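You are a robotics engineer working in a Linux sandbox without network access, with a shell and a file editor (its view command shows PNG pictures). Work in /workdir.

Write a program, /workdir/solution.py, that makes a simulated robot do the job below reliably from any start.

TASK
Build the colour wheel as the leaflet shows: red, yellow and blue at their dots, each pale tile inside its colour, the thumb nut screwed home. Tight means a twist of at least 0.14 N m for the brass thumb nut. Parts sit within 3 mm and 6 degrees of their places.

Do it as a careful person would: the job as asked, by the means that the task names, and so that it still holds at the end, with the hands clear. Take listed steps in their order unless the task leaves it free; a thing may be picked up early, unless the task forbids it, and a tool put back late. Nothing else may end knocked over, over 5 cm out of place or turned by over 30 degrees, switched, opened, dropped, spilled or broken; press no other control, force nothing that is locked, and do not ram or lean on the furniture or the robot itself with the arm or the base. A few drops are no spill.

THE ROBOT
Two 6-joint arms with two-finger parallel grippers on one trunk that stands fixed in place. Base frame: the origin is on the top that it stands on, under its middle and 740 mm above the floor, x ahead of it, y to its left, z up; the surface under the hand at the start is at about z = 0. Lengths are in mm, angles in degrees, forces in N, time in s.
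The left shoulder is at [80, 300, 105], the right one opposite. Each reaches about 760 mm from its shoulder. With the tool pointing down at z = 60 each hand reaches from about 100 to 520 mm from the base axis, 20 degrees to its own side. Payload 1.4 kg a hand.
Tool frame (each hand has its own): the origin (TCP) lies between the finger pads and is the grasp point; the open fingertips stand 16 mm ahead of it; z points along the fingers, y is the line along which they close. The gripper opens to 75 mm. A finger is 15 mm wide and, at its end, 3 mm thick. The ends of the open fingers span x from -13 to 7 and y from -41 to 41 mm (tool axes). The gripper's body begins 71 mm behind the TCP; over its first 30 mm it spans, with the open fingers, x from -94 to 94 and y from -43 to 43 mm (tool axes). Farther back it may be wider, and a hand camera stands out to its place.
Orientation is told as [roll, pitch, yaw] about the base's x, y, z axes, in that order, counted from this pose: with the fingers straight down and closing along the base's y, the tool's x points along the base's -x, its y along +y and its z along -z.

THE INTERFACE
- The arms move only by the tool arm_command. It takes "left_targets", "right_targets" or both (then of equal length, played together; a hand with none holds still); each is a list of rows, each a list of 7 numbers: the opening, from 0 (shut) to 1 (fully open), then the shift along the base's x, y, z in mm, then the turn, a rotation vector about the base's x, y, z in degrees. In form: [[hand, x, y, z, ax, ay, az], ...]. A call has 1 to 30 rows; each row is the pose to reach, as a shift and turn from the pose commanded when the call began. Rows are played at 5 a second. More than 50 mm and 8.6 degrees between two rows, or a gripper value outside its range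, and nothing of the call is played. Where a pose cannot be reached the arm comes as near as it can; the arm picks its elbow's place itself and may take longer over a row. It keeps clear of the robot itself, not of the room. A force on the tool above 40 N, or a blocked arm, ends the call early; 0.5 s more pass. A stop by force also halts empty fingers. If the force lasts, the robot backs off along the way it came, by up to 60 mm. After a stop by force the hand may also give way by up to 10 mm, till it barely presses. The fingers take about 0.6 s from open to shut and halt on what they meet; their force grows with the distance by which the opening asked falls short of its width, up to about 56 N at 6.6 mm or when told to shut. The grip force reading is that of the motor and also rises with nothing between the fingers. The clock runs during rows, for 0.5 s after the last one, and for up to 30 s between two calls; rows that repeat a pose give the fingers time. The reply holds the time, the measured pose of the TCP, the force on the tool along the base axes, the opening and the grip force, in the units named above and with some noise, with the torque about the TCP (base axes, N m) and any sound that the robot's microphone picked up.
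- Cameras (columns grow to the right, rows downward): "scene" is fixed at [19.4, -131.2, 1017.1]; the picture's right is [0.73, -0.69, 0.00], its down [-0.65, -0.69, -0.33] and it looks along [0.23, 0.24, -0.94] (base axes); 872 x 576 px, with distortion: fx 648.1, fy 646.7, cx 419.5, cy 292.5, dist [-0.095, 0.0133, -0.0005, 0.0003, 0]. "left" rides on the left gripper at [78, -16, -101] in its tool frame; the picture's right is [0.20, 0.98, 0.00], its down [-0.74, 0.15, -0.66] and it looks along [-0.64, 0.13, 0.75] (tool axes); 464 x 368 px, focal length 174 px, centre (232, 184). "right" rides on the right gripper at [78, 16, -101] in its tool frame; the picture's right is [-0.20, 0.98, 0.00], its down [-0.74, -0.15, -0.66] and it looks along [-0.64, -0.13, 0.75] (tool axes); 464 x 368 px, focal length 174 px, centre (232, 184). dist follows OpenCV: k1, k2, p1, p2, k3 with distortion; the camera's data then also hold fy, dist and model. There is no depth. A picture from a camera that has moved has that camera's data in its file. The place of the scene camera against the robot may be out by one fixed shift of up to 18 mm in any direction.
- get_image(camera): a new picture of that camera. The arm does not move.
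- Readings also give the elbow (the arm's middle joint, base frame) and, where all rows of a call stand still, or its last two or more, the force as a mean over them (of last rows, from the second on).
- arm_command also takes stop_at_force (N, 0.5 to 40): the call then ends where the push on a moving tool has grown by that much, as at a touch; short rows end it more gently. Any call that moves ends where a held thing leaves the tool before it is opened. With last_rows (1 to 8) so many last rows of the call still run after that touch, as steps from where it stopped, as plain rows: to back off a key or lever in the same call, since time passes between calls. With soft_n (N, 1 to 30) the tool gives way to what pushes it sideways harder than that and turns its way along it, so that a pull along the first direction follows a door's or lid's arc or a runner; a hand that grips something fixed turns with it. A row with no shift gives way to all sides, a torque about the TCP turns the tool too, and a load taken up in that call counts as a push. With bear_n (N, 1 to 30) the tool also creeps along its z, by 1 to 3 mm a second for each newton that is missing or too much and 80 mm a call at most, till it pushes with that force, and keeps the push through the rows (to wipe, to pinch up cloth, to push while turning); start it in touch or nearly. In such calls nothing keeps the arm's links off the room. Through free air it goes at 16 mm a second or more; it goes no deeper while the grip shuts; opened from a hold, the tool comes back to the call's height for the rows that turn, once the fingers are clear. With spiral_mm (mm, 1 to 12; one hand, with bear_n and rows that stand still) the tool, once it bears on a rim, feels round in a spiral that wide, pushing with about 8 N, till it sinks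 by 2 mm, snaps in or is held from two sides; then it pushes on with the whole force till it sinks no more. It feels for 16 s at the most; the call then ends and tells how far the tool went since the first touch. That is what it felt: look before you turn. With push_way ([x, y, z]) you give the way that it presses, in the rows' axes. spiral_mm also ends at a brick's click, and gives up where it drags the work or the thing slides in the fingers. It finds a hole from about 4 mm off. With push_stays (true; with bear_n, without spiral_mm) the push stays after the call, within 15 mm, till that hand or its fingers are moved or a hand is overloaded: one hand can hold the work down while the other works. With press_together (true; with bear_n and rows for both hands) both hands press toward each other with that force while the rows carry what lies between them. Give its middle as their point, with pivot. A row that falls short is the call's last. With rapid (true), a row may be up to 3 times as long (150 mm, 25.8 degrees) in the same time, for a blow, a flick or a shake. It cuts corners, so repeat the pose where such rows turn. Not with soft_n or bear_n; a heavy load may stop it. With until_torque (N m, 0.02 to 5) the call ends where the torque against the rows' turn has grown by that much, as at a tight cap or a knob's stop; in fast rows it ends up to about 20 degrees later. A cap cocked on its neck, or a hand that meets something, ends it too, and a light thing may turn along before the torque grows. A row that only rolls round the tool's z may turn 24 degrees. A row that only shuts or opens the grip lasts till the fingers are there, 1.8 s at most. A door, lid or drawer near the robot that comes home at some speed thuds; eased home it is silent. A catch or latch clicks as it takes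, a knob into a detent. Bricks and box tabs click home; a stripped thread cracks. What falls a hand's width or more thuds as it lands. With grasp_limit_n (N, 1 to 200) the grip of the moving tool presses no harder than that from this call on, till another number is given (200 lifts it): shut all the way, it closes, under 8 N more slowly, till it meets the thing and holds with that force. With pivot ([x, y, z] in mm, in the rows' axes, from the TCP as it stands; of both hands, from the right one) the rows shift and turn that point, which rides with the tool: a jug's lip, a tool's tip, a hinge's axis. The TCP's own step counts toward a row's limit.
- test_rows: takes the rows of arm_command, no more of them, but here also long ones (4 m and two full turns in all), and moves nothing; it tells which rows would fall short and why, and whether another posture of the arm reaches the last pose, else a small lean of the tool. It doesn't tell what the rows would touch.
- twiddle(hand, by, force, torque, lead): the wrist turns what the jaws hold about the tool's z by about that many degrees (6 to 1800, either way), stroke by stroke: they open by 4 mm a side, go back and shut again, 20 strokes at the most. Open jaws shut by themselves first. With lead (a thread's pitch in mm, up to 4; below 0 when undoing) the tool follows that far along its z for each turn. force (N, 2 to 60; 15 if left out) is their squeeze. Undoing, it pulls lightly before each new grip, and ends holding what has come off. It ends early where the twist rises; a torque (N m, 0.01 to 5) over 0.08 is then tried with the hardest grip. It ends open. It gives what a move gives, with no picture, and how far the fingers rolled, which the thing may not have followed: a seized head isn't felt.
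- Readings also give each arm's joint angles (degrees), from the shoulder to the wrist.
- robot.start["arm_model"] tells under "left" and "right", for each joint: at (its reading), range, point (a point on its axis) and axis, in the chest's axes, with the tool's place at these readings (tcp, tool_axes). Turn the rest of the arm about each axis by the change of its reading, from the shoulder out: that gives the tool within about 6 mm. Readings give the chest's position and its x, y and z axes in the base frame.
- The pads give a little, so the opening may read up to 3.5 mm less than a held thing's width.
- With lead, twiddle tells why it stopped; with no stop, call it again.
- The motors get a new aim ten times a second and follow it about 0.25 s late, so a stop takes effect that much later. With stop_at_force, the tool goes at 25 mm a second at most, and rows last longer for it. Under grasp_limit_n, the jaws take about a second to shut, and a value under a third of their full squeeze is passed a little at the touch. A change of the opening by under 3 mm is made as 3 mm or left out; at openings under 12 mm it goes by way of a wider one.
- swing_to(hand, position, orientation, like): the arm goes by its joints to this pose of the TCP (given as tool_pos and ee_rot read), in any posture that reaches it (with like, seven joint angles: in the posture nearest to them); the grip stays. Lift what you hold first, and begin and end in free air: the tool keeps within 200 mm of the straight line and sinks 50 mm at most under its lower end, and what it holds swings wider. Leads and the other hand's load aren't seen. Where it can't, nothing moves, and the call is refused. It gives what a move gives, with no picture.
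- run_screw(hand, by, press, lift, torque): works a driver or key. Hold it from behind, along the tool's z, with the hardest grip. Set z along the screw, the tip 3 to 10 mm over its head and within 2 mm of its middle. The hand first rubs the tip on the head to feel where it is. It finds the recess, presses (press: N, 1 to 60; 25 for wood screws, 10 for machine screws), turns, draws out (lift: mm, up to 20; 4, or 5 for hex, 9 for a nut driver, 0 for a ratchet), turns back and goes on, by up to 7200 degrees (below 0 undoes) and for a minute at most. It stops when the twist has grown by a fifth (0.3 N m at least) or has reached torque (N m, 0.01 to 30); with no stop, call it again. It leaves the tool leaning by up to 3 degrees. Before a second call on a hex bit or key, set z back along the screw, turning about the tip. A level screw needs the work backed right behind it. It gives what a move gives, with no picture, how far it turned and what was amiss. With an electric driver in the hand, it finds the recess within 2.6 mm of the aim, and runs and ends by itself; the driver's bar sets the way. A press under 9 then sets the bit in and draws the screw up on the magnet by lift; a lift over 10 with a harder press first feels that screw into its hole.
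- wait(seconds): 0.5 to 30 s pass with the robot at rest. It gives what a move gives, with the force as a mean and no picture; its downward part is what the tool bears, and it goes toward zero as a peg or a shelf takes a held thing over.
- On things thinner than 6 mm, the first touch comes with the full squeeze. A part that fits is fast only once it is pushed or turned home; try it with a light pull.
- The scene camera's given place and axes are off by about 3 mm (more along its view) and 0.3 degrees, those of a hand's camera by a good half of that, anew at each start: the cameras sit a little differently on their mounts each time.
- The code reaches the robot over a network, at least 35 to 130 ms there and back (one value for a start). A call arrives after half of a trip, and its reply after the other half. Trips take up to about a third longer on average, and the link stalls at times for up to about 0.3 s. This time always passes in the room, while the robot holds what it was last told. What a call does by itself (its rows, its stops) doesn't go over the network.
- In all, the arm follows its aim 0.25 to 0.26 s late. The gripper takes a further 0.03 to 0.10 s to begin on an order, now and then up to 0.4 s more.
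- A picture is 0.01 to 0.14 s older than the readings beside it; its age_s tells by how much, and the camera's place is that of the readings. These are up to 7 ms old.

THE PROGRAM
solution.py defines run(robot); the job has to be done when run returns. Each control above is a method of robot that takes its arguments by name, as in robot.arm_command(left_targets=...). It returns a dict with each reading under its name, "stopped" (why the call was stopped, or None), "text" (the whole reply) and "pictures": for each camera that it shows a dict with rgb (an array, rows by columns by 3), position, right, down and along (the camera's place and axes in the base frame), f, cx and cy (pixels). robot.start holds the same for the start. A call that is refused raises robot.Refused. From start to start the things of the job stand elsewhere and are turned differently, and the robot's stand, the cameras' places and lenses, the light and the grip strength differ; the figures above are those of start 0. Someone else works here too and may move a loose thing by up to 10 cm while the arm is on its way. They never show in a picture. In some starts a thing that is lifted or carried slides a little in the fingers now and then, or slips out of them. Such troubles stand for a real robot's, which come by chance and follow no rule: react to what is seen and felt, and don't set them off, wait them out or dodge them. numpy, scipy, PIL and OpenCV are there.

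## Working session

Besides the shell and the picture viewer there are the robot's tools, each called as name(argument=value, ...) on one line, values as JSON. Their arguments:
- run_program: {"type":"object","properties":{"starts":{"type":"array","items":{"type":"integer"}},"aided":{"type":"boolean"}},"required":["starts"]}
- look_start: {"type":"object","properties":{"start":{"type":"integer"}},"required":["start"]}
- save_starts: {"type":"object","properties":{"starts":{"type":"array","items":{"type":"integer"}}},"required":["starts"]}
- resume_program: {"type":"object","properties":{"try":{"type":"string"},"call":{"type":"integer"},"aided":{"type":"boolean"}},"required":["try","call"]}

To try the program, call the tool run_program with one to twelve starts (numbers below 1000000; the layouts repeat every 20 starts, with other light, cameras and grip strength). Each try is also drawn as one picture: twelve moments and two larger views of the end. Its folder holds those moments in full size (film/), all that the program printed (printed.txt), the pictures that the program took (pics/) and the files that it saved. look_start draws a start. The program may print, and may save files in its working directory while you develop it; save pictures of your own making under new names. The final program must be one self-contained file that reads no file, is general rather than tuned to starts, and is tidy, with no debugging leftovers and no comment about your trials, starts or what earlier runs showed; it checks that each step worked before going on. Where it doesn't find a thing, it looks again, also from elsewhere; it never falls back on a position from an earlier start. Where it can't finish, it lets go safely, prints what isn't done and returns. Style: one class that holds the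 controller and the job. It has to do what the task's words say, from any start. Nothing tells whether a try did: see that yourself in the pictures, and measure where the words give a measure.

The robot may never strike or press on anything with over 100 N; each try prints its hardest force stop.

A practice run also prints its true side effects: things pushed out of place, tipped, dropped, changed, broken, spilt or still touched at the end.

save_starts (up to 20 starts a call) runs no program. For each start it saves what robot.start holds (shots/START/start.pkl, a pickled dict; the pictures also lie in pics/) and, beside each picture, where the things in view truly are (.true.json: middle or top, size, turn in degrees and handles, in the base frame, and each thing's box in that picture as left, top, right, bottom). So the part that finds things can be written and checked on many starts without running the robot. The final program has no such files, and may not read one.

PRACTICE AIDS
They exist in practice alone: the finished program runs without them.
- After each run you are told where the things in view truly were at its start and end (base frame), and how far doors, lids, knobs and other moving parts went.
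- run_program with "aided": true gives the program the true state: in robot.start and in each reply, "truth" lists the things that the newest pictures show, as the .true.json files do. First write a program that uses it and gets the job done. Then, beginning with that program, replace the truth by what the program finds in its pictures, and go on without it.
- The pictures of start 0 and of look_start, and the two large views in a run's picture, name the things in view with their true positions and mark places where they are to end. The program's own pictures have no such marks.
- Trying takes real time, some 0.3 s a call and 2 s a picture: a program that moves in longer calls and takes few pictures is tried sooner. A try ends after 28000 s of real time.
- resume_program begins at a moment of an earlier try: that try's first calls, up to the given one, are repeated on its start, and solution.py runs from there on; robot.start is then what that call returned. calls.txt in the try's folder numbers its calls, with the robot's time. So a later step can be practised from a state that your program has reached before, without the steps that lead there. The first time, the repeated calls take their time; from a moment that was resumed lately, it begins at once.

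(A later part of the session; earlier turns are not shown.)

run_program(starts=[0], aided=true)

```text
start 0: the program ran to its end; ended at 96 s after 123 calls; force stops 0; side effects: none; picture: runs/003_start0/film.png
truly, at the start (base frame, mm): colour wheel board middle [374.0, 117.0, 34.0], turned -89.0 degrees; large red tile middle [356.0, -140.0, 18.0], turned -86.0 degrees; large orange tile middle [454.0, 431.0, 18.0], turned -102.0 degrees; large yellow tile middle [273.0, 431.0, 18.0], turned 80.0 degrees; large green tile middle [258.0, -132.0, 18.0], turned -100.0 degrees; large blue tile middle [360.0, 427.0, 18.0], turned -76.0 degrees; large purple tile middle [456.0, -149.0, 18.0], turned 92.0 degrees; small pale red tile middle [266.0, 311.0, 18.0], turned -60.0 degrees; small pale orange tile middle [319.0, -233.0, 18.0], turned 1.0 degrees; small pale yellow tile middle [389.0, -236.0, 18.0], turned -174.0 degrees; small pale green tile middle [399.0, 314.0, 18.0], turned -110.0 degrees; small pale blue tile middle [249.0, -227.0, 18.0], turned -24.0 degrees; small pale purple tile middle [334.0, 310.0, 18.0], turned 70.0 degrees; wooden spacer middle [468.0, 310.0, 16.0], turned -90.0 degrees; black pointer middle [300.0, -288.0, 11.0], turned -94.0 degrees; brass thumb nut middle [448.0, -279.0, 11.0], turned 86.0 degrees
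truly, at the end (base frame, mm): colour wheel board middle [374.0, 117.0, 34.0], turned -89.0 degrees; large red tile middle [356.0, -140.0, 18.0], turned -86.0 degrees; large orange tile middle [454.0, 431.0, 18.0], turned -102.0 degrees; large yellow tile middle [273.0, 431.0, 18.0], turned 80.0 degrees; large green tile middle [258.0, -132.0, 18.0], turned -100.0 degrees; large blue tile middle [360.0, 427.0, 18.0], turned -76.0 degrees; large purple tile middle [456.0, -149.0, 18.0], turned 92.0 degrees; small pale red tile middle [266.0, 311.0, 18.0], turned -60.0 degrees; small pale orange tile middle [319.0, -233.0, 18.0], turned 1.0 degrees; small pale yellow tile middle [389.0, -236.0, 18.0], turned -174.0 degrees; small pale green tile middle [399.0, 314.0, 18.0], turned -110.0 degrees; small pale purple tile middle [334.0, 310.0, 18.0], turned 70.0 degrees; wooden spacer middle [468.0, 310.0, 16.0], turned -90.0 degrees; black pointer middle [300.0, -288.0, 11.0], turned -94.0 degrees; brass thumb nut middle [448.0, -279.0, 11.0], turned 86.0 degrees; tile tray middle [365.0, 380.0, 7.0], turned -90.0 degrees
0.2, 27.1] None
yaw 49.0 [373.4, 115.3, 124.0] [-0.4, -0.8, -40.0] F [-3.0, 2.0, -0.7] [0.02, -0.03, 0.07] w 75.0 0.0 [31.3, 30.5, 0.0, 65.9, 82.9, 89.5, -8.7] None
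yaw 51.8 [373.0, 116.8, 118.5] [-0.2, 0.3, -80.3] F [2.9, -1.9, 0.6] [-0.04, 0.02, 0.05] w 75.0 0.2 [35.3, 27.6, 0.0, 71.7, 81.0, 90.1, -45.0] None
yaw 54.4 [374.6, 116.7, 122.0] [0.4, -0.1, -120.2] F [2.8, -1.1, 0.9] [0.04, 0.04, 0.05] w 75.0 0.1 [37.1, 20.6, 0.0, 80.8, 78.1, 89.9, -83.2] None
yaw 57.8 [372.7, 116.7, 119.9] [0.0, -0.2, -60.1] F [-3.3, 1.0, -1.5] [0.02, 0.01, -0.03] w 75.0 0.0 [33.4, 29.4, 0.0, 68.6, 81.8, 89.9, -26.7] None
yaw 61.1 [374.2, 117.8, 119.6] [0.1, 0.4, 0.0] F [6.9, -2.2, 1.1] [0.01, 0.09, -0.03] w 75.0 0.0 [26.9, 30.2, 0.0, 67.6, 82.6, 89.9, 27.0] None
yaw 63.8 [374.3, 118.3, 119.9] [0.0, -0.3, 40.4] F [3.5, -2.6, 1.4] [0.01, 0.06, 0.02] w 75.0 0.1 [23.9, 24.1, 0.0, 76.4, 79.4, 90.3, 64.3] None
yaw 66.2 [373.7, 117.0, 120.2] [-0.1, -0.3, 70.2] F [-1.0, 0.7, -0.7] [0.01, -0.01, -0.02] w 75.0 0.1 [23.5, 18.8, 0.0, 83.6, 77.4, 90.3, 93.7] None
off 69.7 [413.5, 116.6, 105.9] [-0.1, 0.3, -0.3] F [-0.4, 0.3, 0.1] [0.02, 0.05, 0.01] w 75.0 0.1 [24.7, 39.9, 0.0, 55.0, 85.3, 89.8, 24.4] None
off 72.0 [314.4, 115.6, 104.2] [-0.3, -0.1, -0.4] F [4.2, -2.2, 1.2] [-0.03, 0.0, -0.05] w 75.0 0.0 [31.7, 17.2, 0.0, 89.4, 73.2, 89.8, 31.3] None
off 74.2 [312.2, 46.3, 104.7] [0.1, 0.1, 0.1] F [-3.0, 3.5, -1.8] [-0.05, -0.02, 0.01] w 75.0 0.2 [40.6, 26.6, 0.0, 76.3, 77.3, 90.0, 40.7] None
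off 76.9 [374.3, 186.9, 105.0] [0.2, -0.3, 0.1] F [2.9, -0.9, 0.4] [-0.02, 0.03, 0.03] w 75.0 0.0 [17.7, 22.8, 0.0, 81.5, 75.4, 90.3, 17.8] None
off 79.1 [373.8, 155.0, 157.5] [-0.4, -1.4, -0.6] F [-2.7, 1.7, -2.8] [0.0, -0.04, -0.05] w 75.0 0.1 [22.2, 25.7, 0.0, 65.3, 87.6, 90.1, 21.5] None
off 80.8 [371.4, 141.7, 156.2] [-0.5, -1.3, -0.3] F [-1.2, 0.7, -0.1] [0.01, 0.0, -0.03] w 75.0 0.1 [24.1, 26.4, 0.0, 64.6, 87.6, 90.1, 23.8] None
 90.2 [375.7, -117.5, 147.8] [0.4, -1.6, 8.1] F [-4.8, -3.5, -2.8] [0.0, 0.05, 0.03] w 75.0 0.1 [27.8, 30.2, 0.0, 60.6, 87.5, 90.2, 19.7] None
 92.0 [375.0, -89.0, 143.0] [0.8, -2.0, 6.9] F [-2.0, -1.8, -0.2] [-0.01, -0.01, 0.02] w 75.0 0.2 [31.1, 33.2, 0.0, 57.1, 87.6, 90.1, 24.3] None
 93.8 [372.6, -70.2, 138.3] [0.6, -2.4, 13.3] F [-5.0, -2.9, -3.4] [0.02, 0.02, 0.01] w 75.0 0.0 [34.1, 35.6, 0.0, 54.3, 87.6, 90.3, 20.9] None
 95.5 [370.8, -54.3, 135.0] [1.0, -2.4, 6.7] F [-2.1, -1.7, -1.1] [0.01, 0.04, 0.06] w 75.0 0.0 [35.4, 36.9, 0.0, 52.9, 87.5, 90.3, 28.7] None
```

```bash
cd /workdir; ls runs/003_start0 runs/003_start0/pics | head -20; sed -n 2,200p runs/003_start0/printed.txt | cut -c1-420 | head -84 | cut -c1-170
```

```text
runs/003_start0:
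calls.txt
film
film.png
log.pkl
pics
printed.txt
solution.py

runs/003_start0/pics:
000_left.json
000_left.png
000_right.json
000_right.png
000_scene.json
000_scene.png
005_left.json
005_left.png
016_left.json
016_left.png
time_s: 1.8
left_tool_pos: [373.5, 117.6, 131.7]
left_ee_rot: [-0.5, -0.2, -0.1]
left_force: [-1.0, 0.2, 0.2]
left_ft_torque: [-0.07, 0.03, -0.04]
left_width: 75.0
left_gripper_force: 0.1
left_joint angles: [26.9, 29.6, 0.0, 65.7, 84.3, 89.6, 26.8]
left_elbow: [193.8, 231.9, 334.9]
right_tool_pos: [396.5, -295.2, 119.1]
right_ee_rot: [0.4, 2.0, -0.7]
right_force: [0.1, -0.2, -0.4]
right_ft_torque: [-0.02, -0.03, -0.01]
right_width: 75.0
right_gripper_force: 0.1
right_joint angles: [0.5, 26.4, 0.0, 73.7, 81.9, 89.6, 1.1]
right_elbow: [196.9, -299.1, 341.8]
left joints allow a turn about the tool's z of: [150.0, -90.0]
chest position: [0.2, -0.0, 105.0]
chest axes: [[1.0, 0.0, 0.0], [0.0, 1.0, 0.0], [0.0, 0.0, 1.0]]
dict_keys(['stopped', 'text', 'time_s', 'left_tool_pos', 'left_ee_rot', 'left_force', 'left_ft_torque', 'left_width', 'left_gripper_force', 'left_joint angles', 'left_elb
a 1.8 [373.5, 117.6, 131.7] [-0.5, -0.2, -0.1] F [-1.0, 0.2, 0.2] [-0.07, 0.03, -0.04] w 75.0 0.1 [26.9, 29.6, 0.0, 65.7, 84.3, 89.6, 26.8] None
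b 2.6 [374.6, 116.9, 130.5] [-0.2, 0.0, 0.2] F [-3.8, 1.1, -1.2] [-0.07, 0.01, -0.05] w 75.0 0.0 [27.0, 30.2, 0.0, 65.0, 84.7, 89.8, 27.1] None
b 3.5 [374.1, 116.7, 129.7] [0.2, 0.1, 0.0] F [-1.9, 1.9, -1.1] [-0.02, 0.0, -0.03] w 75.0 0.0 [27.1, 30.4, 0.0, 65.0, 84.8, 90.1, 27.1] None
b 4.3 [374.2, 116.7, 129.6] [0.2, 0.0, -0.1] F [-1.6, 0.5, -0.2] [-0.03, 0.02, -0.01] w 75.0 0.0 [27.2, 30.3, 0.0, 65.0, 84.8, 90.2, 27.1] None
dict_keys(['stopped', 'text', 'taken', 'truth', 'pictures']) taken
step 0 1 5.2 [374.1, 116.8, 129.7] [0.2, 0.0, -0.1] F [-2.1, 2.0, 0.1] [-0.04, 0.03, 0.02] w 75.0 0.0 [27.2, 30.4, 0.0, 65.0, 84.8, 90.2, 27.1] None
step 0 1 6.0 [375.0, 116.9, 130.1] [0.2, 0.0, 0.0] F [-3.0, 1.5, -1.5] [-0.01, 0.01, -0.01] w 75.0 0.1 [27.1, 30.5, 0.0, 64.7, 84.9, 90.2, 27.1] None
step 0 1 6.9 [376.3, 117.3, 129.5] [0.3, 0.0, 0.1] F [-5.5, 2.9, -2.3] [-0.02, -0.01, 0.03] w 75.0 0.0 [27.0, 30.8, 0.0, 64.3, 85.1, 90.2, 27.0] None
step 0 1 7.7 [376.7, 116.6, 129.1] [0.3, 0.0, 0.0] F [-3.5, 1.3, -1.4] [-0.03, -0.03, 0.03] w 75.0 0.0 [27.1, 30.9, 0.0, 64.2, 85.0, 90.2, 27.1] None
step 0 1 8.5 [377.7, 116.3, 129.6] [0.2, 0.0, 0.1] F [-3.2, 1.5, -1.7] [-0.04, 0.0, 0.02] w 75.0 0.1 [27.0, 31.2, 0.0, 63.7, 85.2, 90.2, 27.1] None
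step 0 1 9.3 [378.3, 115.4, 129.3] [0.2, 0.0, 0.0] F [-4.9, 2.3, -3.4] [-0.03, -0.05, -0.01] w 75.0 0.0 [27.1, 31.5, 0.0, 63.3, 85.3, 90.2, 27.1] None
step 0 1 10.1 [379.9, 115.6, 130.0] [0.2, -0.1, 0.1] F [-3.4, 2.0, -3.0] [-0.04, 0.02, 0.01] w 75.0 0.0 [27.0, 31.8, 0.0, 62.6, 85.6, 90.2, 27.1] None
step 0 1 10.9 [380.1, 115.6, 130.0] [0.2, -0.1, 0.1] F [-2.4, 1.4, -1.4] [0.02, 0.01, 0.04] w 75.0 0.1 [26.9, 31.8, 0.0, 62.6, 85.6, 90.2, 27.1] None
step 0 -1 11.9 [380.1, 115.6, 130.0] [0.2, -0.1, 0.1] F [-3.1, 0.9, -1.5] [-0.02, -0.02, -0.01] w 75.0 0.2 [26.9, 31.8, 0.0, 62.6, 85.6, 90.2, 27.1] None
step 0 -1 12.7 [380.0, 115.5, 130.0] [0.2, -0.1, 0.1] F [-1.0, 0.5, -0.2] [0.01, 0.01, 0.08] w 75.0 0.0 [27.0, 31.8, 0.0, 62.6, 85.6, 90.2, 27.1] None
step 0 -1 13.5 [379.6, 115.3, 129.8] [0.2, -0.1, 0.0] F [0.8, -0.5, 0.5] [-0.01, 0.04, 0.02] w 75.0 0.1 [27.0, 31.7, 0.0, 62.8, 85.5, 90.2, 27.1] None
step 0 -1 14.3 [379.1, 115.2, 129.5] [0.2, 0.0, 0.0] F [1.4, -1.3, 0.3] [0.03, -0.03, 0.03] w 75.0 0.1 [27.0, 31.7, 0.0, 62.9, 85.5, 90.2, 27.1] None
step 0 -1 15.2 [379.0, 115.1, 129.5] [0.2, 0.0, 0.0] F [2.0, -2.2, 0.3] [-0.03, 0.01, 0.01] w 75.0 0.0 [27.1, 31.7, 0.0, 62.9, 85.5, 90.2, 27.1] None
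step 0 -1 16.0 [376.8, 116.2, 127.1] [0.5, 0.5, 0.0] F [2.6, -0.5, 1.8] [0.0, 0.03, -0.03] w 75.0 0.1 [27.1, 31.6, 0.0, 63.6, 85.4, 90.2, 27.1] None
step 0 -1 16.8 [375.2, 116.6, 125.6] [0.7, 1.0, -0.1] F [3.2, -1.8, 1.3] [0.0, -0.01, 0.01] w 75.0 0.0 [27.2, 31.6, 0.0, 64.2, 85.4, 90.2, 27.1] None
step 0 -1 17.6 [375.1, 116.6, 125.5] [0.7, 1.0, -0.1] F [2.3, -0.6, 1.9] [0.01, 0.02, -0.03] w 75.0 0.0 [27.2, 31.6, 0.0, 64.2, 85.4, 90.2, 27.1] None
step 1 1 18.6 [374.3, 117.3, 125.2] [0.8, 1.1, -0.1] F [3.3, -0.8, 0.6] [-0.03, 0.05, -0.06] w 75.0 0.0 [27.1, 31.5, 0.0, 64.4, 85.4, 90.2, 27.1] None
step 1 1 19.4 [373.7, 118.1, 124.6] [0.8, 1.1, 0.0] F [3.0, -2.0, 0.3] [-0.03, 0.03, 0.03] w 75.0 0.1 [27.0, 31.3, 0.0, 64.7, 85.3, 90.2, 27.0] None
step 1 1 20.2 [373.1, 118.6, 124.4] [0.8, 1.2, 0.0] F [2.8, -1.5, 1.4] [0.02, 0.06, 0.03] w 75.0 0.0 [27.0, 31.1, 0.0, 65.2, 85.1, 90.2, 27.0] None
step 1 1 21.1 [373.3, 119.0, 124.4] [0.9, 1.2, 0.1] F [1.0, -0.4, -0.1] [0.0, 0.03, 0.04] w 75.0 0.1 [26.9, 31.1, 0.0, 65.1, 85.2, 90.2, 27.0] None
step 1 1 21.9 [373.3, 119.5, 125.0] [0.8, 1.1, 0.1] F [2.7, -1.8, 1.7] [0.02, 0.02, 0.01] w 75.0 0.1 [26.9, 31.0, 0.0, 65.2, 85.1, 90.2, 27.0] None
step 1 1 22.7 [372.6, 120.3, 124.5] [0.8, 1.1, 0.0] F [3.6, -1.4, 1.1] [0.03, 0.02, 0.04] w 75.0 0.0 [26.8, 30.8, 0.0, 65.7, 84.9, 90.2, 26.8] None
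step 1 1 23.6 [372.7, 120.5, 124.5] [0.8, 1.2, 0.0] F [1.7, -1.2, 0.4] [-0.01, 0.03, 0.02] w 75.0 0.1 [26.8, 30.8, 0.0, 65.7, 84.9, 90.2, 26.8] None
step 1 1 24.4 [372.8, 121.5, 124.9] [0.8, 1.1, 0.0] F [1.1, -1.1, 0.8] [0.0, 0.05, 0.07] w 75.0 0.0 [26.7, 30.5, 0.0, 66.0, 84.8, 90.2, 26.7] None
step 1 -1 25.3 [372.6, 121.3, 125.0] [0.8, 1.1, 0.0] F [1.7, -1.2, 0.6] [0.01, 0.05, 0.04] w 75.0 0.2 [26.7, 30.5, 0.0, 66.0, 84.9, 90.2, 26.7] None
step 1 -1 26.1 [372.6, 121.4, 125.1] [0.8, 1.1, 0.0] F [1.4, -1.7, -0.3] [0.02, 0.01, 0.03] w 75.0 0.0 [26.7, 30.5, 0.0, 66.0, 84.8, 90.2, 26.7] None
step 1 -1 26.9 [372.5, 121.0, 125.1] [0.8, 1.1, 0.0] F [0.9, -0.7, -0.1] [-0.03, -0.02, 0.0] w 75.0 0.1 [26.7, 30.5, 0.0, 66.0, 84.9, 90.2, 26.7] None
step 1 -1 27.8 [372.1, 121.1, 125.1] [0.8, 1.1, 0.0] F [0.7, -0.3, 0.2] [-0.02, 0.04, 0.04] w 75.0 0.0 [26.8, 30.5, 0.0, 66.0, 84.9, 90.2, 26.7] None
step 1 -1 28.6 [371.9, 120.7, 125.1] [0.8, 1.1, -0.1] F [-0.7, 1.0, -0.8] [-0.04, -0.01, -0.02] w 75.0 0.1 [26.8, 30.5, 0.0, 65.9, 84.9, 90.2, 26.7] None
step 1 -1 29.4 [371.8, 120.1, 125.3] [0.8, 1.1, -0.2] F [-0.1, 0.6, -0.7] [0.0, 0.02, -0.01] w 75.0 0.0 [26.9, 30.5, 0.0, 65.9, 84.9, 90.2, 26.8] None
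step 1 -1 30.2 [372.1, 119.7, 125.7] [0.8, 1.0, -0.2] F [-1.6, 0.4, -2.0] [-0.01, 0.03, -0.02] w 75.0 0.1 [27.0, 30.5, 0.0, 65.8, 84.9, 90.2, 26.8] None
step 1 -1 31.0 [372.3, 119.1, 126.5] [0.7, 0.8, -0.2] F [-1.3, 1.4, -0.6] [-0.05, 0.0, -0.04] w 75.0 0.1 [27.0, 30.5, 0.0, 65.6, 84.9, 90.2, 26.8] None
step 2 1 32.0 [373.6, 118.3, 128.2] [0.5, 0.5, -0.2] F [-1.5, 1.2, -1.6] [-0.02, -0.02, -0.04] w 75.0 0.2 [27.0, 30.6, 0.0, 65.0, 85.0, 90.2, 26.8] None
step 2 1 32.8 [373.6, 118.3, 128.7] [0.5, 0.4, -0.2] F [-2.0, 0.7, -2.1] [0.01, -0.03, -0.04] w 75.0 0.0 [27.0, 30.6, 0.0, 64.9, 85.1, 90.2, 26.8] None
step 2 1 33.6 [373.8, 118.3, 130.4] [0.4, 0.4, -0.2] F [-2.6, 1.5, -0.7] [-0.05, -0.05, -0.03] w 75.0 0.0 [27.0, 30.6, 0.0, 64.4, 85.5, 90.2, 26.8] None
step 2 1 34.5 [374.1, 118.1, 131.6] [0.4, 0.3, -0.2] F [-1.2, 1.7, -1.2] [-0.06, -0.02, -0.03] w 75.0 0.1 [27.0, 30.6, 0.0, 64.1, 85.7, 90.2, 26.8] None
step 2 1 35.3 [374.4, 118.1, 133.3] [0.4, 0.2, -0.2] F [-2.4, 2.7, -0.6] [-0.03, -0.06, -0.02] w 75.0 0.0 [27.0, 30.7, 0.0, 63.7, 86.0, 90.2, 26.8] None
step 2 1 36.1 [374.1, 118.3, 133.4] [0.4, 0.3, -0.2] F [-1.4, 1.1, -1.4] [-0.05, 0.0, 0.0] w 75.0 0.1 [27.0, 30.6, 0.0, 63.7, 86.1, 90.2, 26.8] None
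step 2 1 37.0 [373.5, 118.3, 133.8] [0.4, 0.4, -0.3] F [-1.9, 1.8, -2.3] [-0.02, -0.03, -0.01] w 75.0 0.0 [27.1, 30.6, 0.0, 63.6, 86.3, 90.2, 26.8] None
step 2 1 37.8 [373.9, 118.1, 135.3] [0.4, 0.2, -0.3] F [-2.6, 1.4, -1.2] [0.0, -0.04, -0.06] w 75.0 0.0 [27.1, 30.7, 0.0, 63.2, 86.5, 90.2, 26.8] None
step 2 -1 38.7 [373.9, 118.1, 135.4] [0.4, 0.2, -0.3] F [-2.0, 1.5, -0.9] [-0.04, -0.02, -0.03] w 75.0 0.1 [27.1, 30.7, 0.0, 63.2, 86.5, 90.2, 26.8] None
step 2 -1 39.5 [374.0, 118.0, 135.3] [0.4, 0.2, -0.3] F [-1.5, 1.2, -0.9] [0.03, 0.0, -0.02] w 75.0 0.1 [27.1, 30.7, 0.0, 63.2, 86.5, 90.2, 26.8] None
step 2 -1 40.4 [374.1, 118.0, 135.3] [0.3, 0.1, -0.3] F [1.9, -0.1, 0.9] [0.01, 0.01, -0.01] w 75.0 0.1 [27.1, 30.6, 0.0, 63.3, 86.4, 90.2, 26.8] None
step 2 -1 41.2 [373.9, 117.9, 134.4] [0.4, 0.2, -0.3] F [0.9, -0.2, 0.2] [0.01, 0.02, -0.01] w 75.0 0.0 [27.1, 30.6, 0.0, 63.5, 86.2, 90.2, 26.8] None
step 2 -1 42.0 [374.0, 117.7, 134.3] [0.4, 0.2, -0.3] F [1.1, -0.3, 1.2] [0.0, 0.04, -0.01] w 75.0 0.0 [27.1, 30.6, 0.0, 63.5, 86.2, 90.2, 26.8] None
step 2 -1 42.9 [373.4, 118.1, 132.2] [0.4, 0.3, -0.3] F [1.2, -0.5, 0.8] [0.02, 0.0, -0.02] w 75.0 0.1 [27.1, 30.6, 0.0, 64.1, 85.8, 90.2, 26.8] None
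step 2 -1 43.7 [373.3, 117.9, 132.2] [0.4, 0.3, -0.3] F [2.9, -0.9, 2.0] [0.01, 0.03, -0.06] w 75.0 0.1 [27.1, 30.6, 0.0, 64.1, 85.8, 90.2, 26.8] None
step 2 -1 44.5 [373.9, 117.8, 131.8] [0.4, 0.2, -0.3] F [0.6, -0.6, 1.9] [0.04, 0.06, -0.04] w 75.0 0.1 [27.1, 30.6, 0.0, 64.1, 85.7, 90.2, 26.8] None
yaw 46.3 [373.2, 117.9, 115.2] [0.6, 0.6, 0.0] F [3.9, -1.6, -0.1] [-0.01, 0.03, -0.03] w 75.0 0.0 [27.1, 30.3, 0.0, 68.5, 82.0, 90.2, 27.1] None
yaw 49.0 [373.4, 115.3, 124.0] [-0.4, -0.8, -40.0] F [-3.0, 2.0, -0.7] [0.02, -0.03, 0.07] w 75.0 0.0 [31.3, 30.5, 0.0, 65.9, 82.9, 89.5, -8.7] None
yaw 51.8 [373.0, 116.8, 118.5] [-0.2, 0.3, -80.3] F [2.9, -1.9, 0.6] [-0.04, 0.02, 0.05] w 75.0 0.2 [35.3, 27.6, 0.0, 71.7, 81.0, 90.1, -45.0] None
yaw 54.4 [374.6, 116.7, 122.0] [0.4, -0.1, -120.2] F [2.8, -1.1, 0.9] [0.04, 0.04, 0.05] w 75.0 0.1 [37.1, 20.6, 0.0, 80.8, 78.1, 89.9, -83.2] None
yaw 57.8 [372.7, 116.7, 119.9] [0.0, -0.2, -60.1] F [-3.3, 1.0, -1.5] [0.02, 0.01, -0.03] w 75.0 0.0 [33.4, 29.4, 0.0, 68.6, 81.8, 89.9, -26.7] None
yaw 61.1 [374.2, 117.8, 119.6] [0.1, 0.4, 0.0] F [6.9, -2.2, 1.1] [0.01, 0.09, -0.03] w 75.0 0.0 [26.9, 30.2, 0.0, 67.6, 82.6, 89.9, 27.0] None
yaw 63.8 [374.3, 118.3, 119.9] [0.0, -0.3, 40.4] F [3.5, -2.6, 1.4] [0.01, 0.06, 0.02] w 75.0 0.1 [23.9, 24.1, 0.0, 76.4, 79.4, 90.3, 64.3] None
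yaw 66.2 [373.7, 117.0, 120.2] [-0.1, -0.3, 70.2] F [-1.0, 0.7, -0.7] [0.01, -0.01, -0.02] w 75.0 0.1 [23.5, 18.8, 0.0, 83.6, 77.4, 90.3, 93.7] None
off 69.7 [413.5, 116.6, 105.9] [-0.1, 0.3, -0.3] F [-0.4, 0.3, 0.1] [0.02, 0.05, 0.01] w 75.0 0.1 [24.7, 39.9, 0.0, 55.0, 85.3, 89.8, 24.4] None
off 72.0 [314.4, 115.6, 104.2] [-0.3, -0.1, -0.4] F [4.2, -2.2, 1.2] [-0.03, 0.0, -0.05] w 75.0 0.0 [31.7, 17.2, 0.0, 89.4, 73.2, 89.8, 31.3] None
```

```bash
cd /workdir; ls runs/003_start0/pics/*.png | tr '\n' ' '; python3 -c "
import cv2, numpy as np, glob
f=sorted(glob.glob('runs/003_start0/pics/*_left.png'))[1:]+sorted(glob.glob('runs/003_start0/pics/*_right.png'))[1:]
ims=[cv2.imread(x) for x in f]
sel=[ims[i] for i in [0,8,9,10,13,14,15,16,17]]
cv2.imwrite('tmp/a.png',np.vstack([np.hstack(sel[k:k+3]) for k in range(0,9,3)]))
cv2.imwrite('tmp/b.png',cv2.resize(ims[15][:230,60:400],None,fx=4,fy=4,interpolation=cv2.INTER_CUBIC))
"
```

```text
runs/003_start0/pics/000_left.png runs/003_start0/pics/000_right.png runs/003_start0/pics/000_scene.png runs/003_start0/pics/005_left.png runs/003_start0/pics/016_left.png runs/003_start0/pics/026_left.png runs/003_start0/pics/036_left.png runs/003_start0/pics/046_left.png runs/003_start0/pics/057_left.png runs/003_start0/pics/067_left.png runs/003_start0/pics/070_left.png runs/003_start0/pics/074_left.png runs/003_start0/pics/077_left.png runs/003_start0/pics/081_left.png runs/003_start0/pics/084_left.png runs/003_start0/pics/088_left.png runs/003_start0/pics/091_left.png runs/003_start0/pics/095_left.png runs/003_start0/pics/098_left.png runs/003_start0/pics/102_left.png runs/003_start0/pics/105_left.png runs/003_start0/pics/109_left.png runs/003_start0/pics/112_left.png runs/003_start0/pics/115_left.png runs/003_start0/pics/119_left.png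 runs/003_start0/pics/122_left.png runs/003_start0/pics/126_right.png runs/003_start0/pics/129_right.png runs/003_start0/pics/132_right.png runs/003_start0/pics/136_right.png runs/003_start0/pics/139_right.png runs/003_start0/pics/140_scene.png 
```

View /workdir/tmp/a.png

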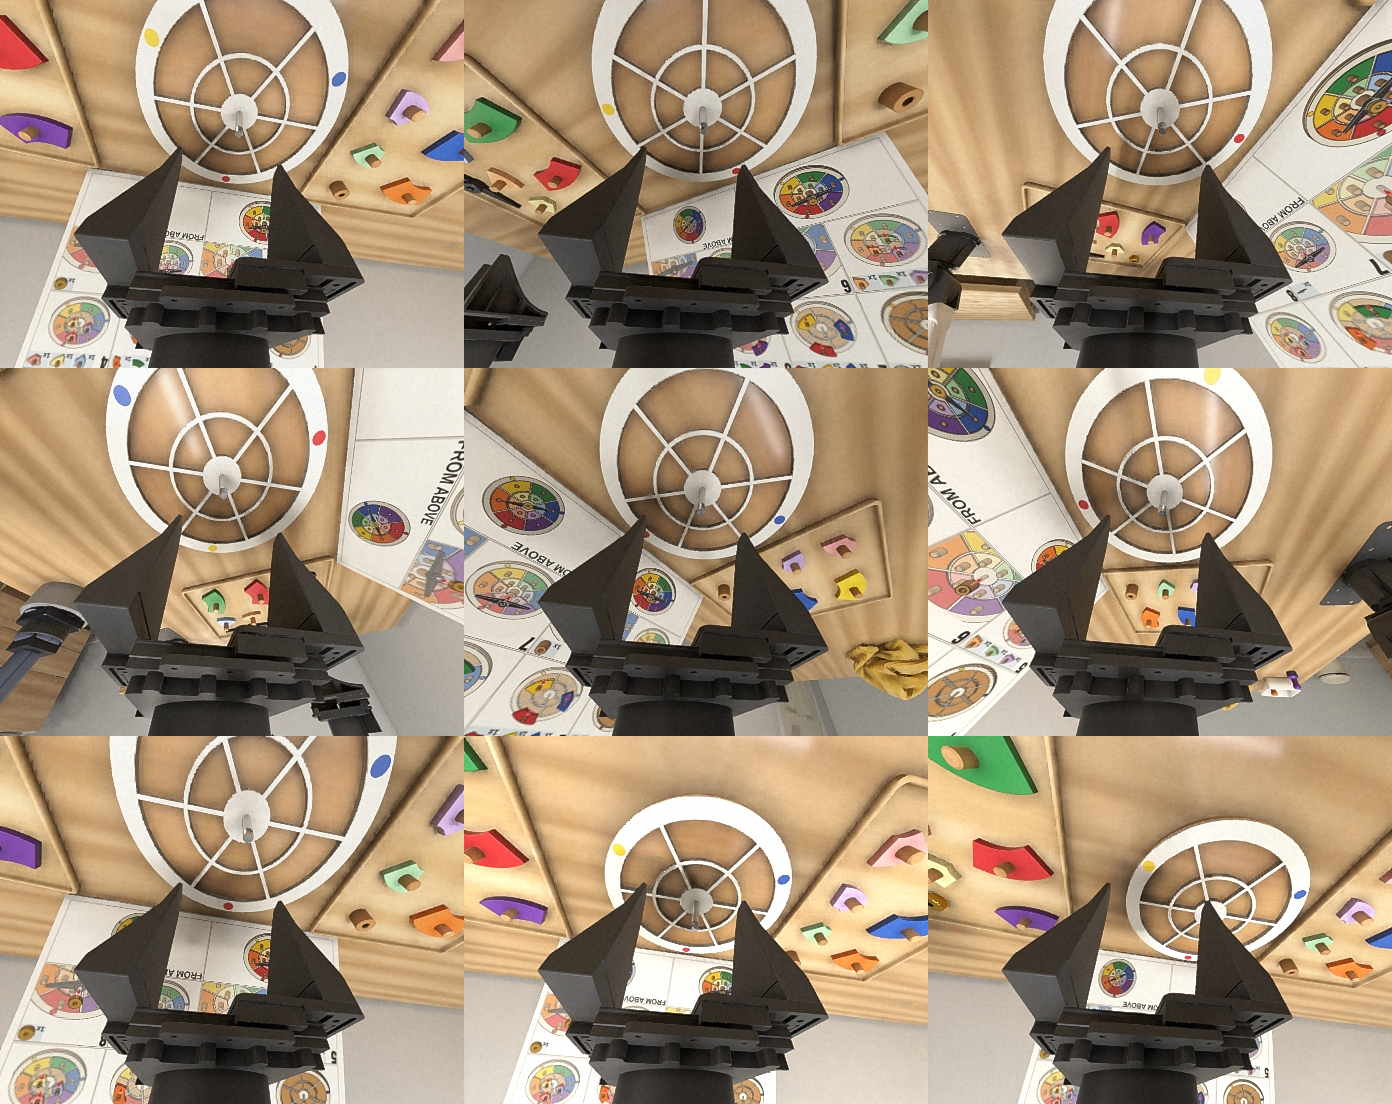

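View /workdir/tmp/b.png

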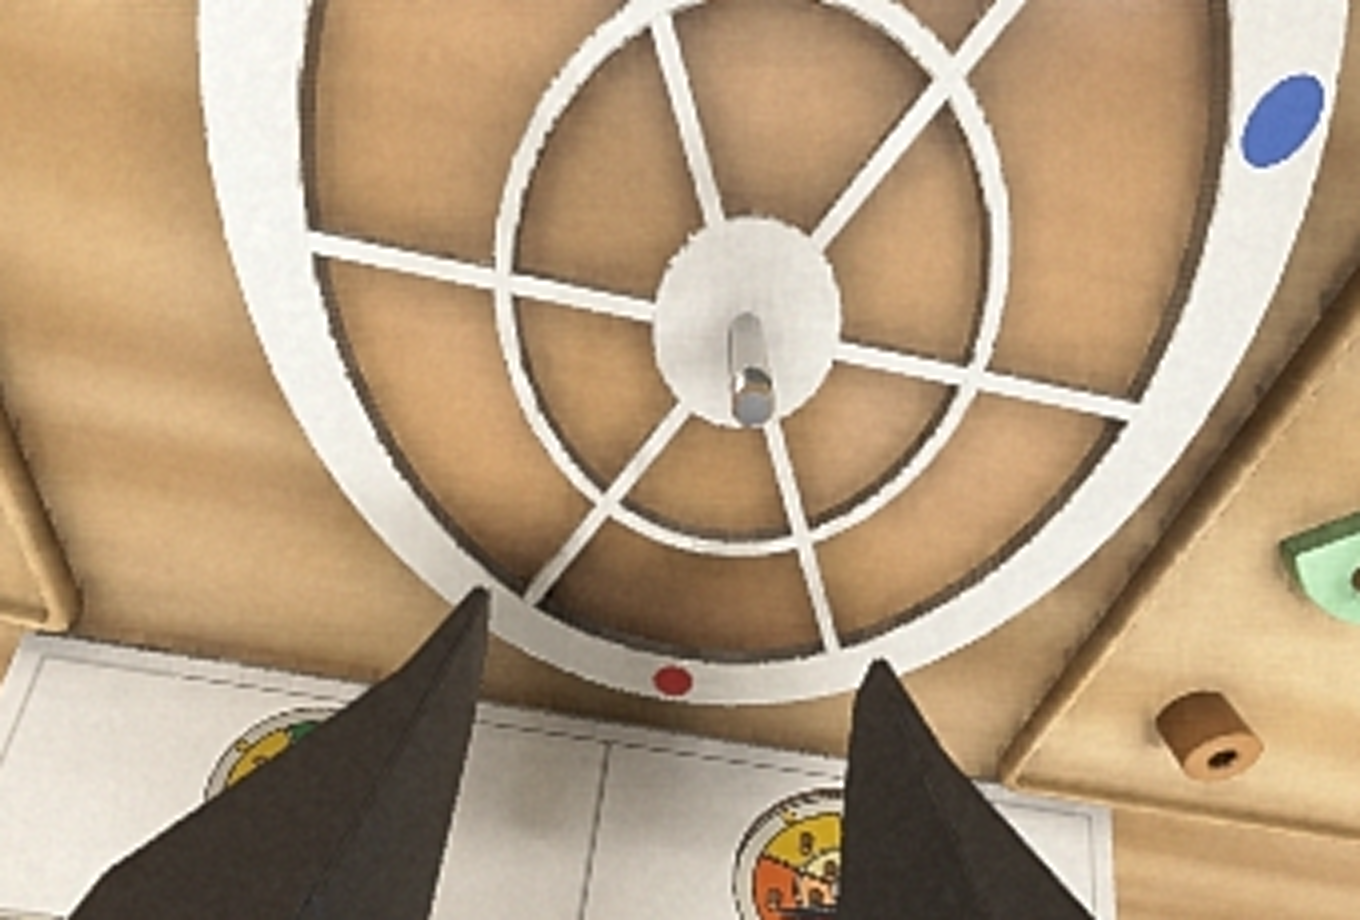

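```bash
cd /workdir; cat > dev.py <<'EOF'
import numpy as np, cv2, pickle
from scipy.spatial.transform import Rotation as Rot
from scipy.optimize import least_squares
from scipy.ndimage import map_coordinates
R0=np.diag([-1.,1,-1])
def camT(p):
    R=np.array([p['right'],p['down'],p['along']],float).T
    u,_,v=np.linalg.svd(R); T=np.eye(4); T[:3,:3]=u@v; T[:3,3]=p['position']; return T
def se3(v):
    T=np.eye(4); T[:3,:3]=Rot.from_rotvec(v[3:6]).as_matrix(); T[:3,3]=v[:3]; return T
def log3(T): return np.r_[T[:3,3],Rot.from_matrix(T[:3,:3]).as_rotvec()]
def proj(p,T,P):
    q=(P-T[:3,3])@T[:3,:3]; x=q[...,0]/q[...,2]; y=q[...,1]/q[...,2]
    if 'dist' in p:
        k1,k2,p1,p2,k3=p['dist']; r=x*x+y*y; d=1+k1*r+k2*r*r+k3*r**3
        x,y=x*d+2*p1*x*y+p2*(r+2*x*x),y*d+p1*(r+2*y*y)+2*p2*x*y
    return np.stack([p['f']*x+p['cx'],p.get('fy',p['f'])*y+p['cy']],-1)
def top(p,T,c,half,z,s):
    g=np.arange(-half,half,1/s); Y,X_=np.meshgrid(-g,-g)
    P=np.stack([X_+c[0],Y+c[1],np.full_like(Y,z)],-1)
    uv=proj(p,T,P).astype(np.float32)
    return cv2.remap(p['rgb'],uv[...,0],uv[...,1],cv2.INTER_CUBIC)
def pics(path):
    log=pickle.load(open(path,'rb')); out=[]; last=None
    for name,k,rep in log:
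        if 'left_tool_pos' in rep: last=rep
        if name=='get_image':
            out.append((k['camera'],rep['pictures'][k['camera']],last))
    return out
def toolT(r,h):
    T=np.eye(4); T[:3,:3]=Rot.from_euler('xyz',r[h+'_ee_rot'],degrees=True).as_matrix()@R0; T[:3,3]=r[h+'_tool_pos']; return T
def save(n,im): cv2.imwrite('tmp/'+n,np.ascontiguousarray(im[...,::-1]))
EOF
python3 -c "
from dev import *
P=pics('runs/003_start0/log.pkl')
np.set_printoptions(precision=4,suppress=True)
for i in (0,5,15): print(np.linalg.inv(toolT(P[i][2],'left'))@camT(P[i][1]))
print(P[0][1].keys())
a=top(P[19][1],camT(P[19][1]),(374,117),135,14,3)
b=top(P[-1][1],camT(P[-1][1]),(374,117),135,14,3)
s=pickle.load(open('shots/16/start.pkl','rb'))['scene']
b=top(s,camT(s),(298,50),135,14,3)
save('a.png',np.hstack([a,b]))
"
```

```text
[[   0.2021   -0.7382   -0.6436   77.4709]
 [   0.9794    0.1528    0.1324  -16.384 ]
 [   0.0006   -0.657     0.7539 -100.6578]
 [   0.        0.        0.        1.    ]]
[[   0.2026   -0.7385   -0.6431   77.2648]
 [   0.9793    0.1537    0.132   -16.2979]
 [   0.0013   -0.6565    0.7543 -101.0472]
 [   0.        0.        0.        1.    ]]
[[   0.2029   -0.7382   -0.6433   77.4482]
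 [   0.9792    0.1535    0.1327  -16.0794]
 [   0.0008   -0.6568    0.754  -101.068 ]
 [   0.        0.        0.        1.    ]]
dict_keys(['position', 'right', 'down', 'along', 'f', 'cx', 'cy', 'age_s', 'rgb'])Traceback (most recent call last):
  File "<string>", line 9, in <module>
    s=pickle.load(open('shots/16/start.pkl','rb'))['scene']
      ~~~~~~~~~~~~~~~~~~~~~~~~~~~~~~~~~~~~~~~~~~~~^^^^^^^^^
KeyError: 'scene'
```

View /workdir/tmp/a.png

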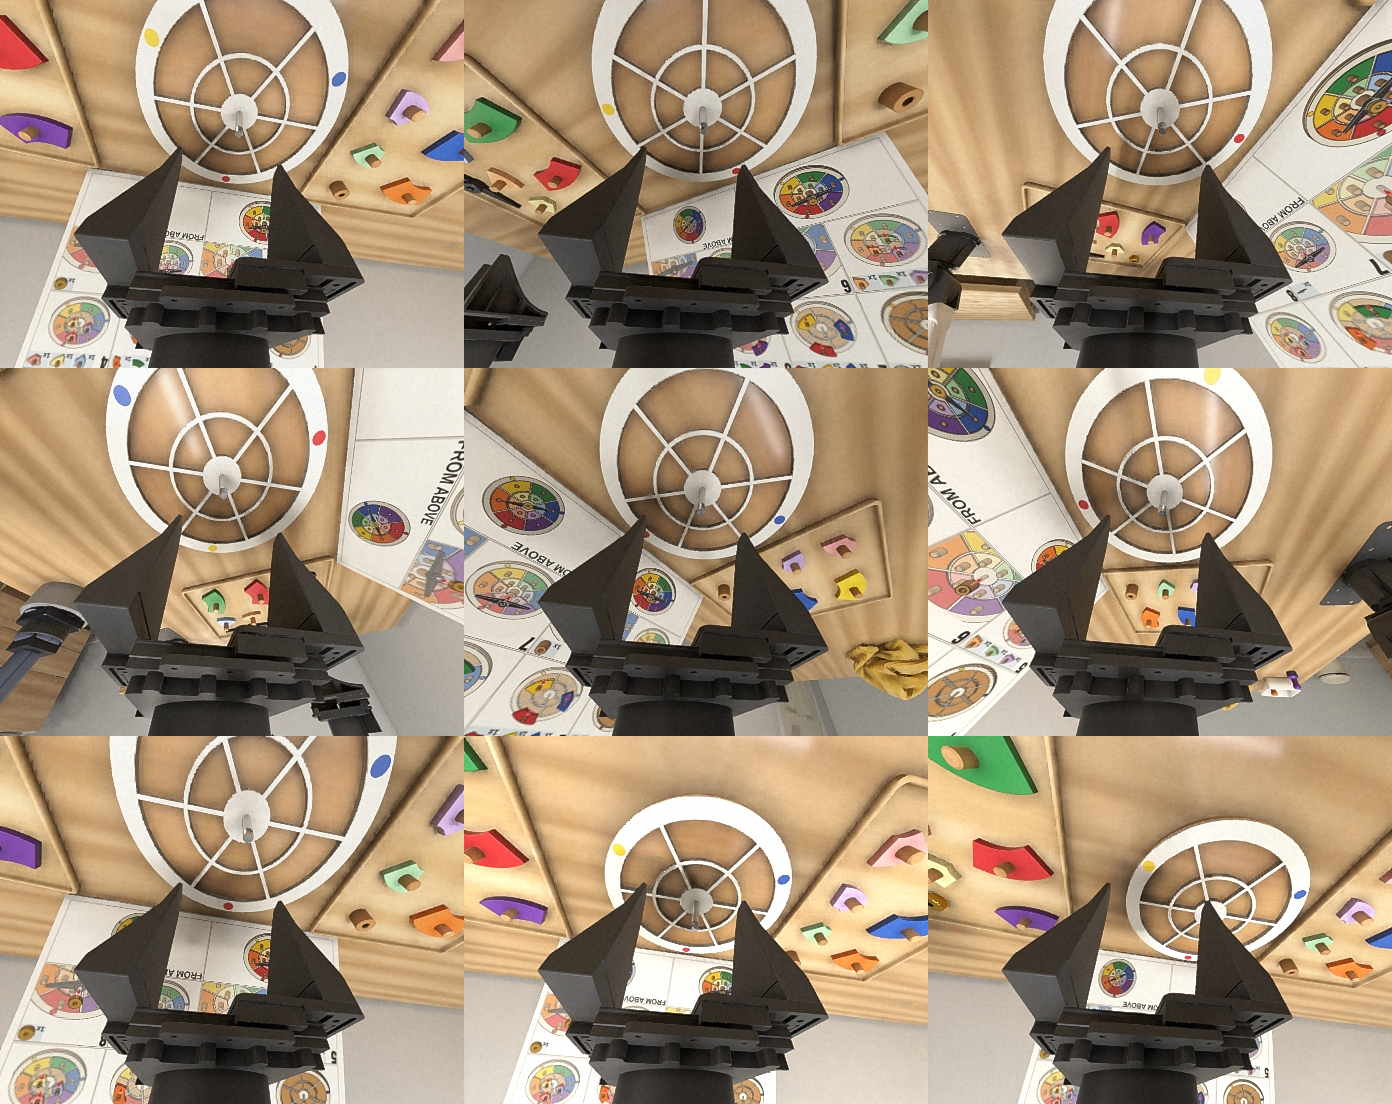

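```bash
cd /workdir; python3 -c "
from dev import *
P=pics('runs/003_start0/log.pkl')
a=top(P[19][1],camT(P[19][1]),(374,117),135,14,2.5)
s=pickle.load(open('shots/0/start.pkl','rb'))['pictures']['scene']
b=top(s,camT(s),(374,117),135,14,2.5)
save('a.png',np.hstack([a,b]))
"
```

```text
(no output)
```

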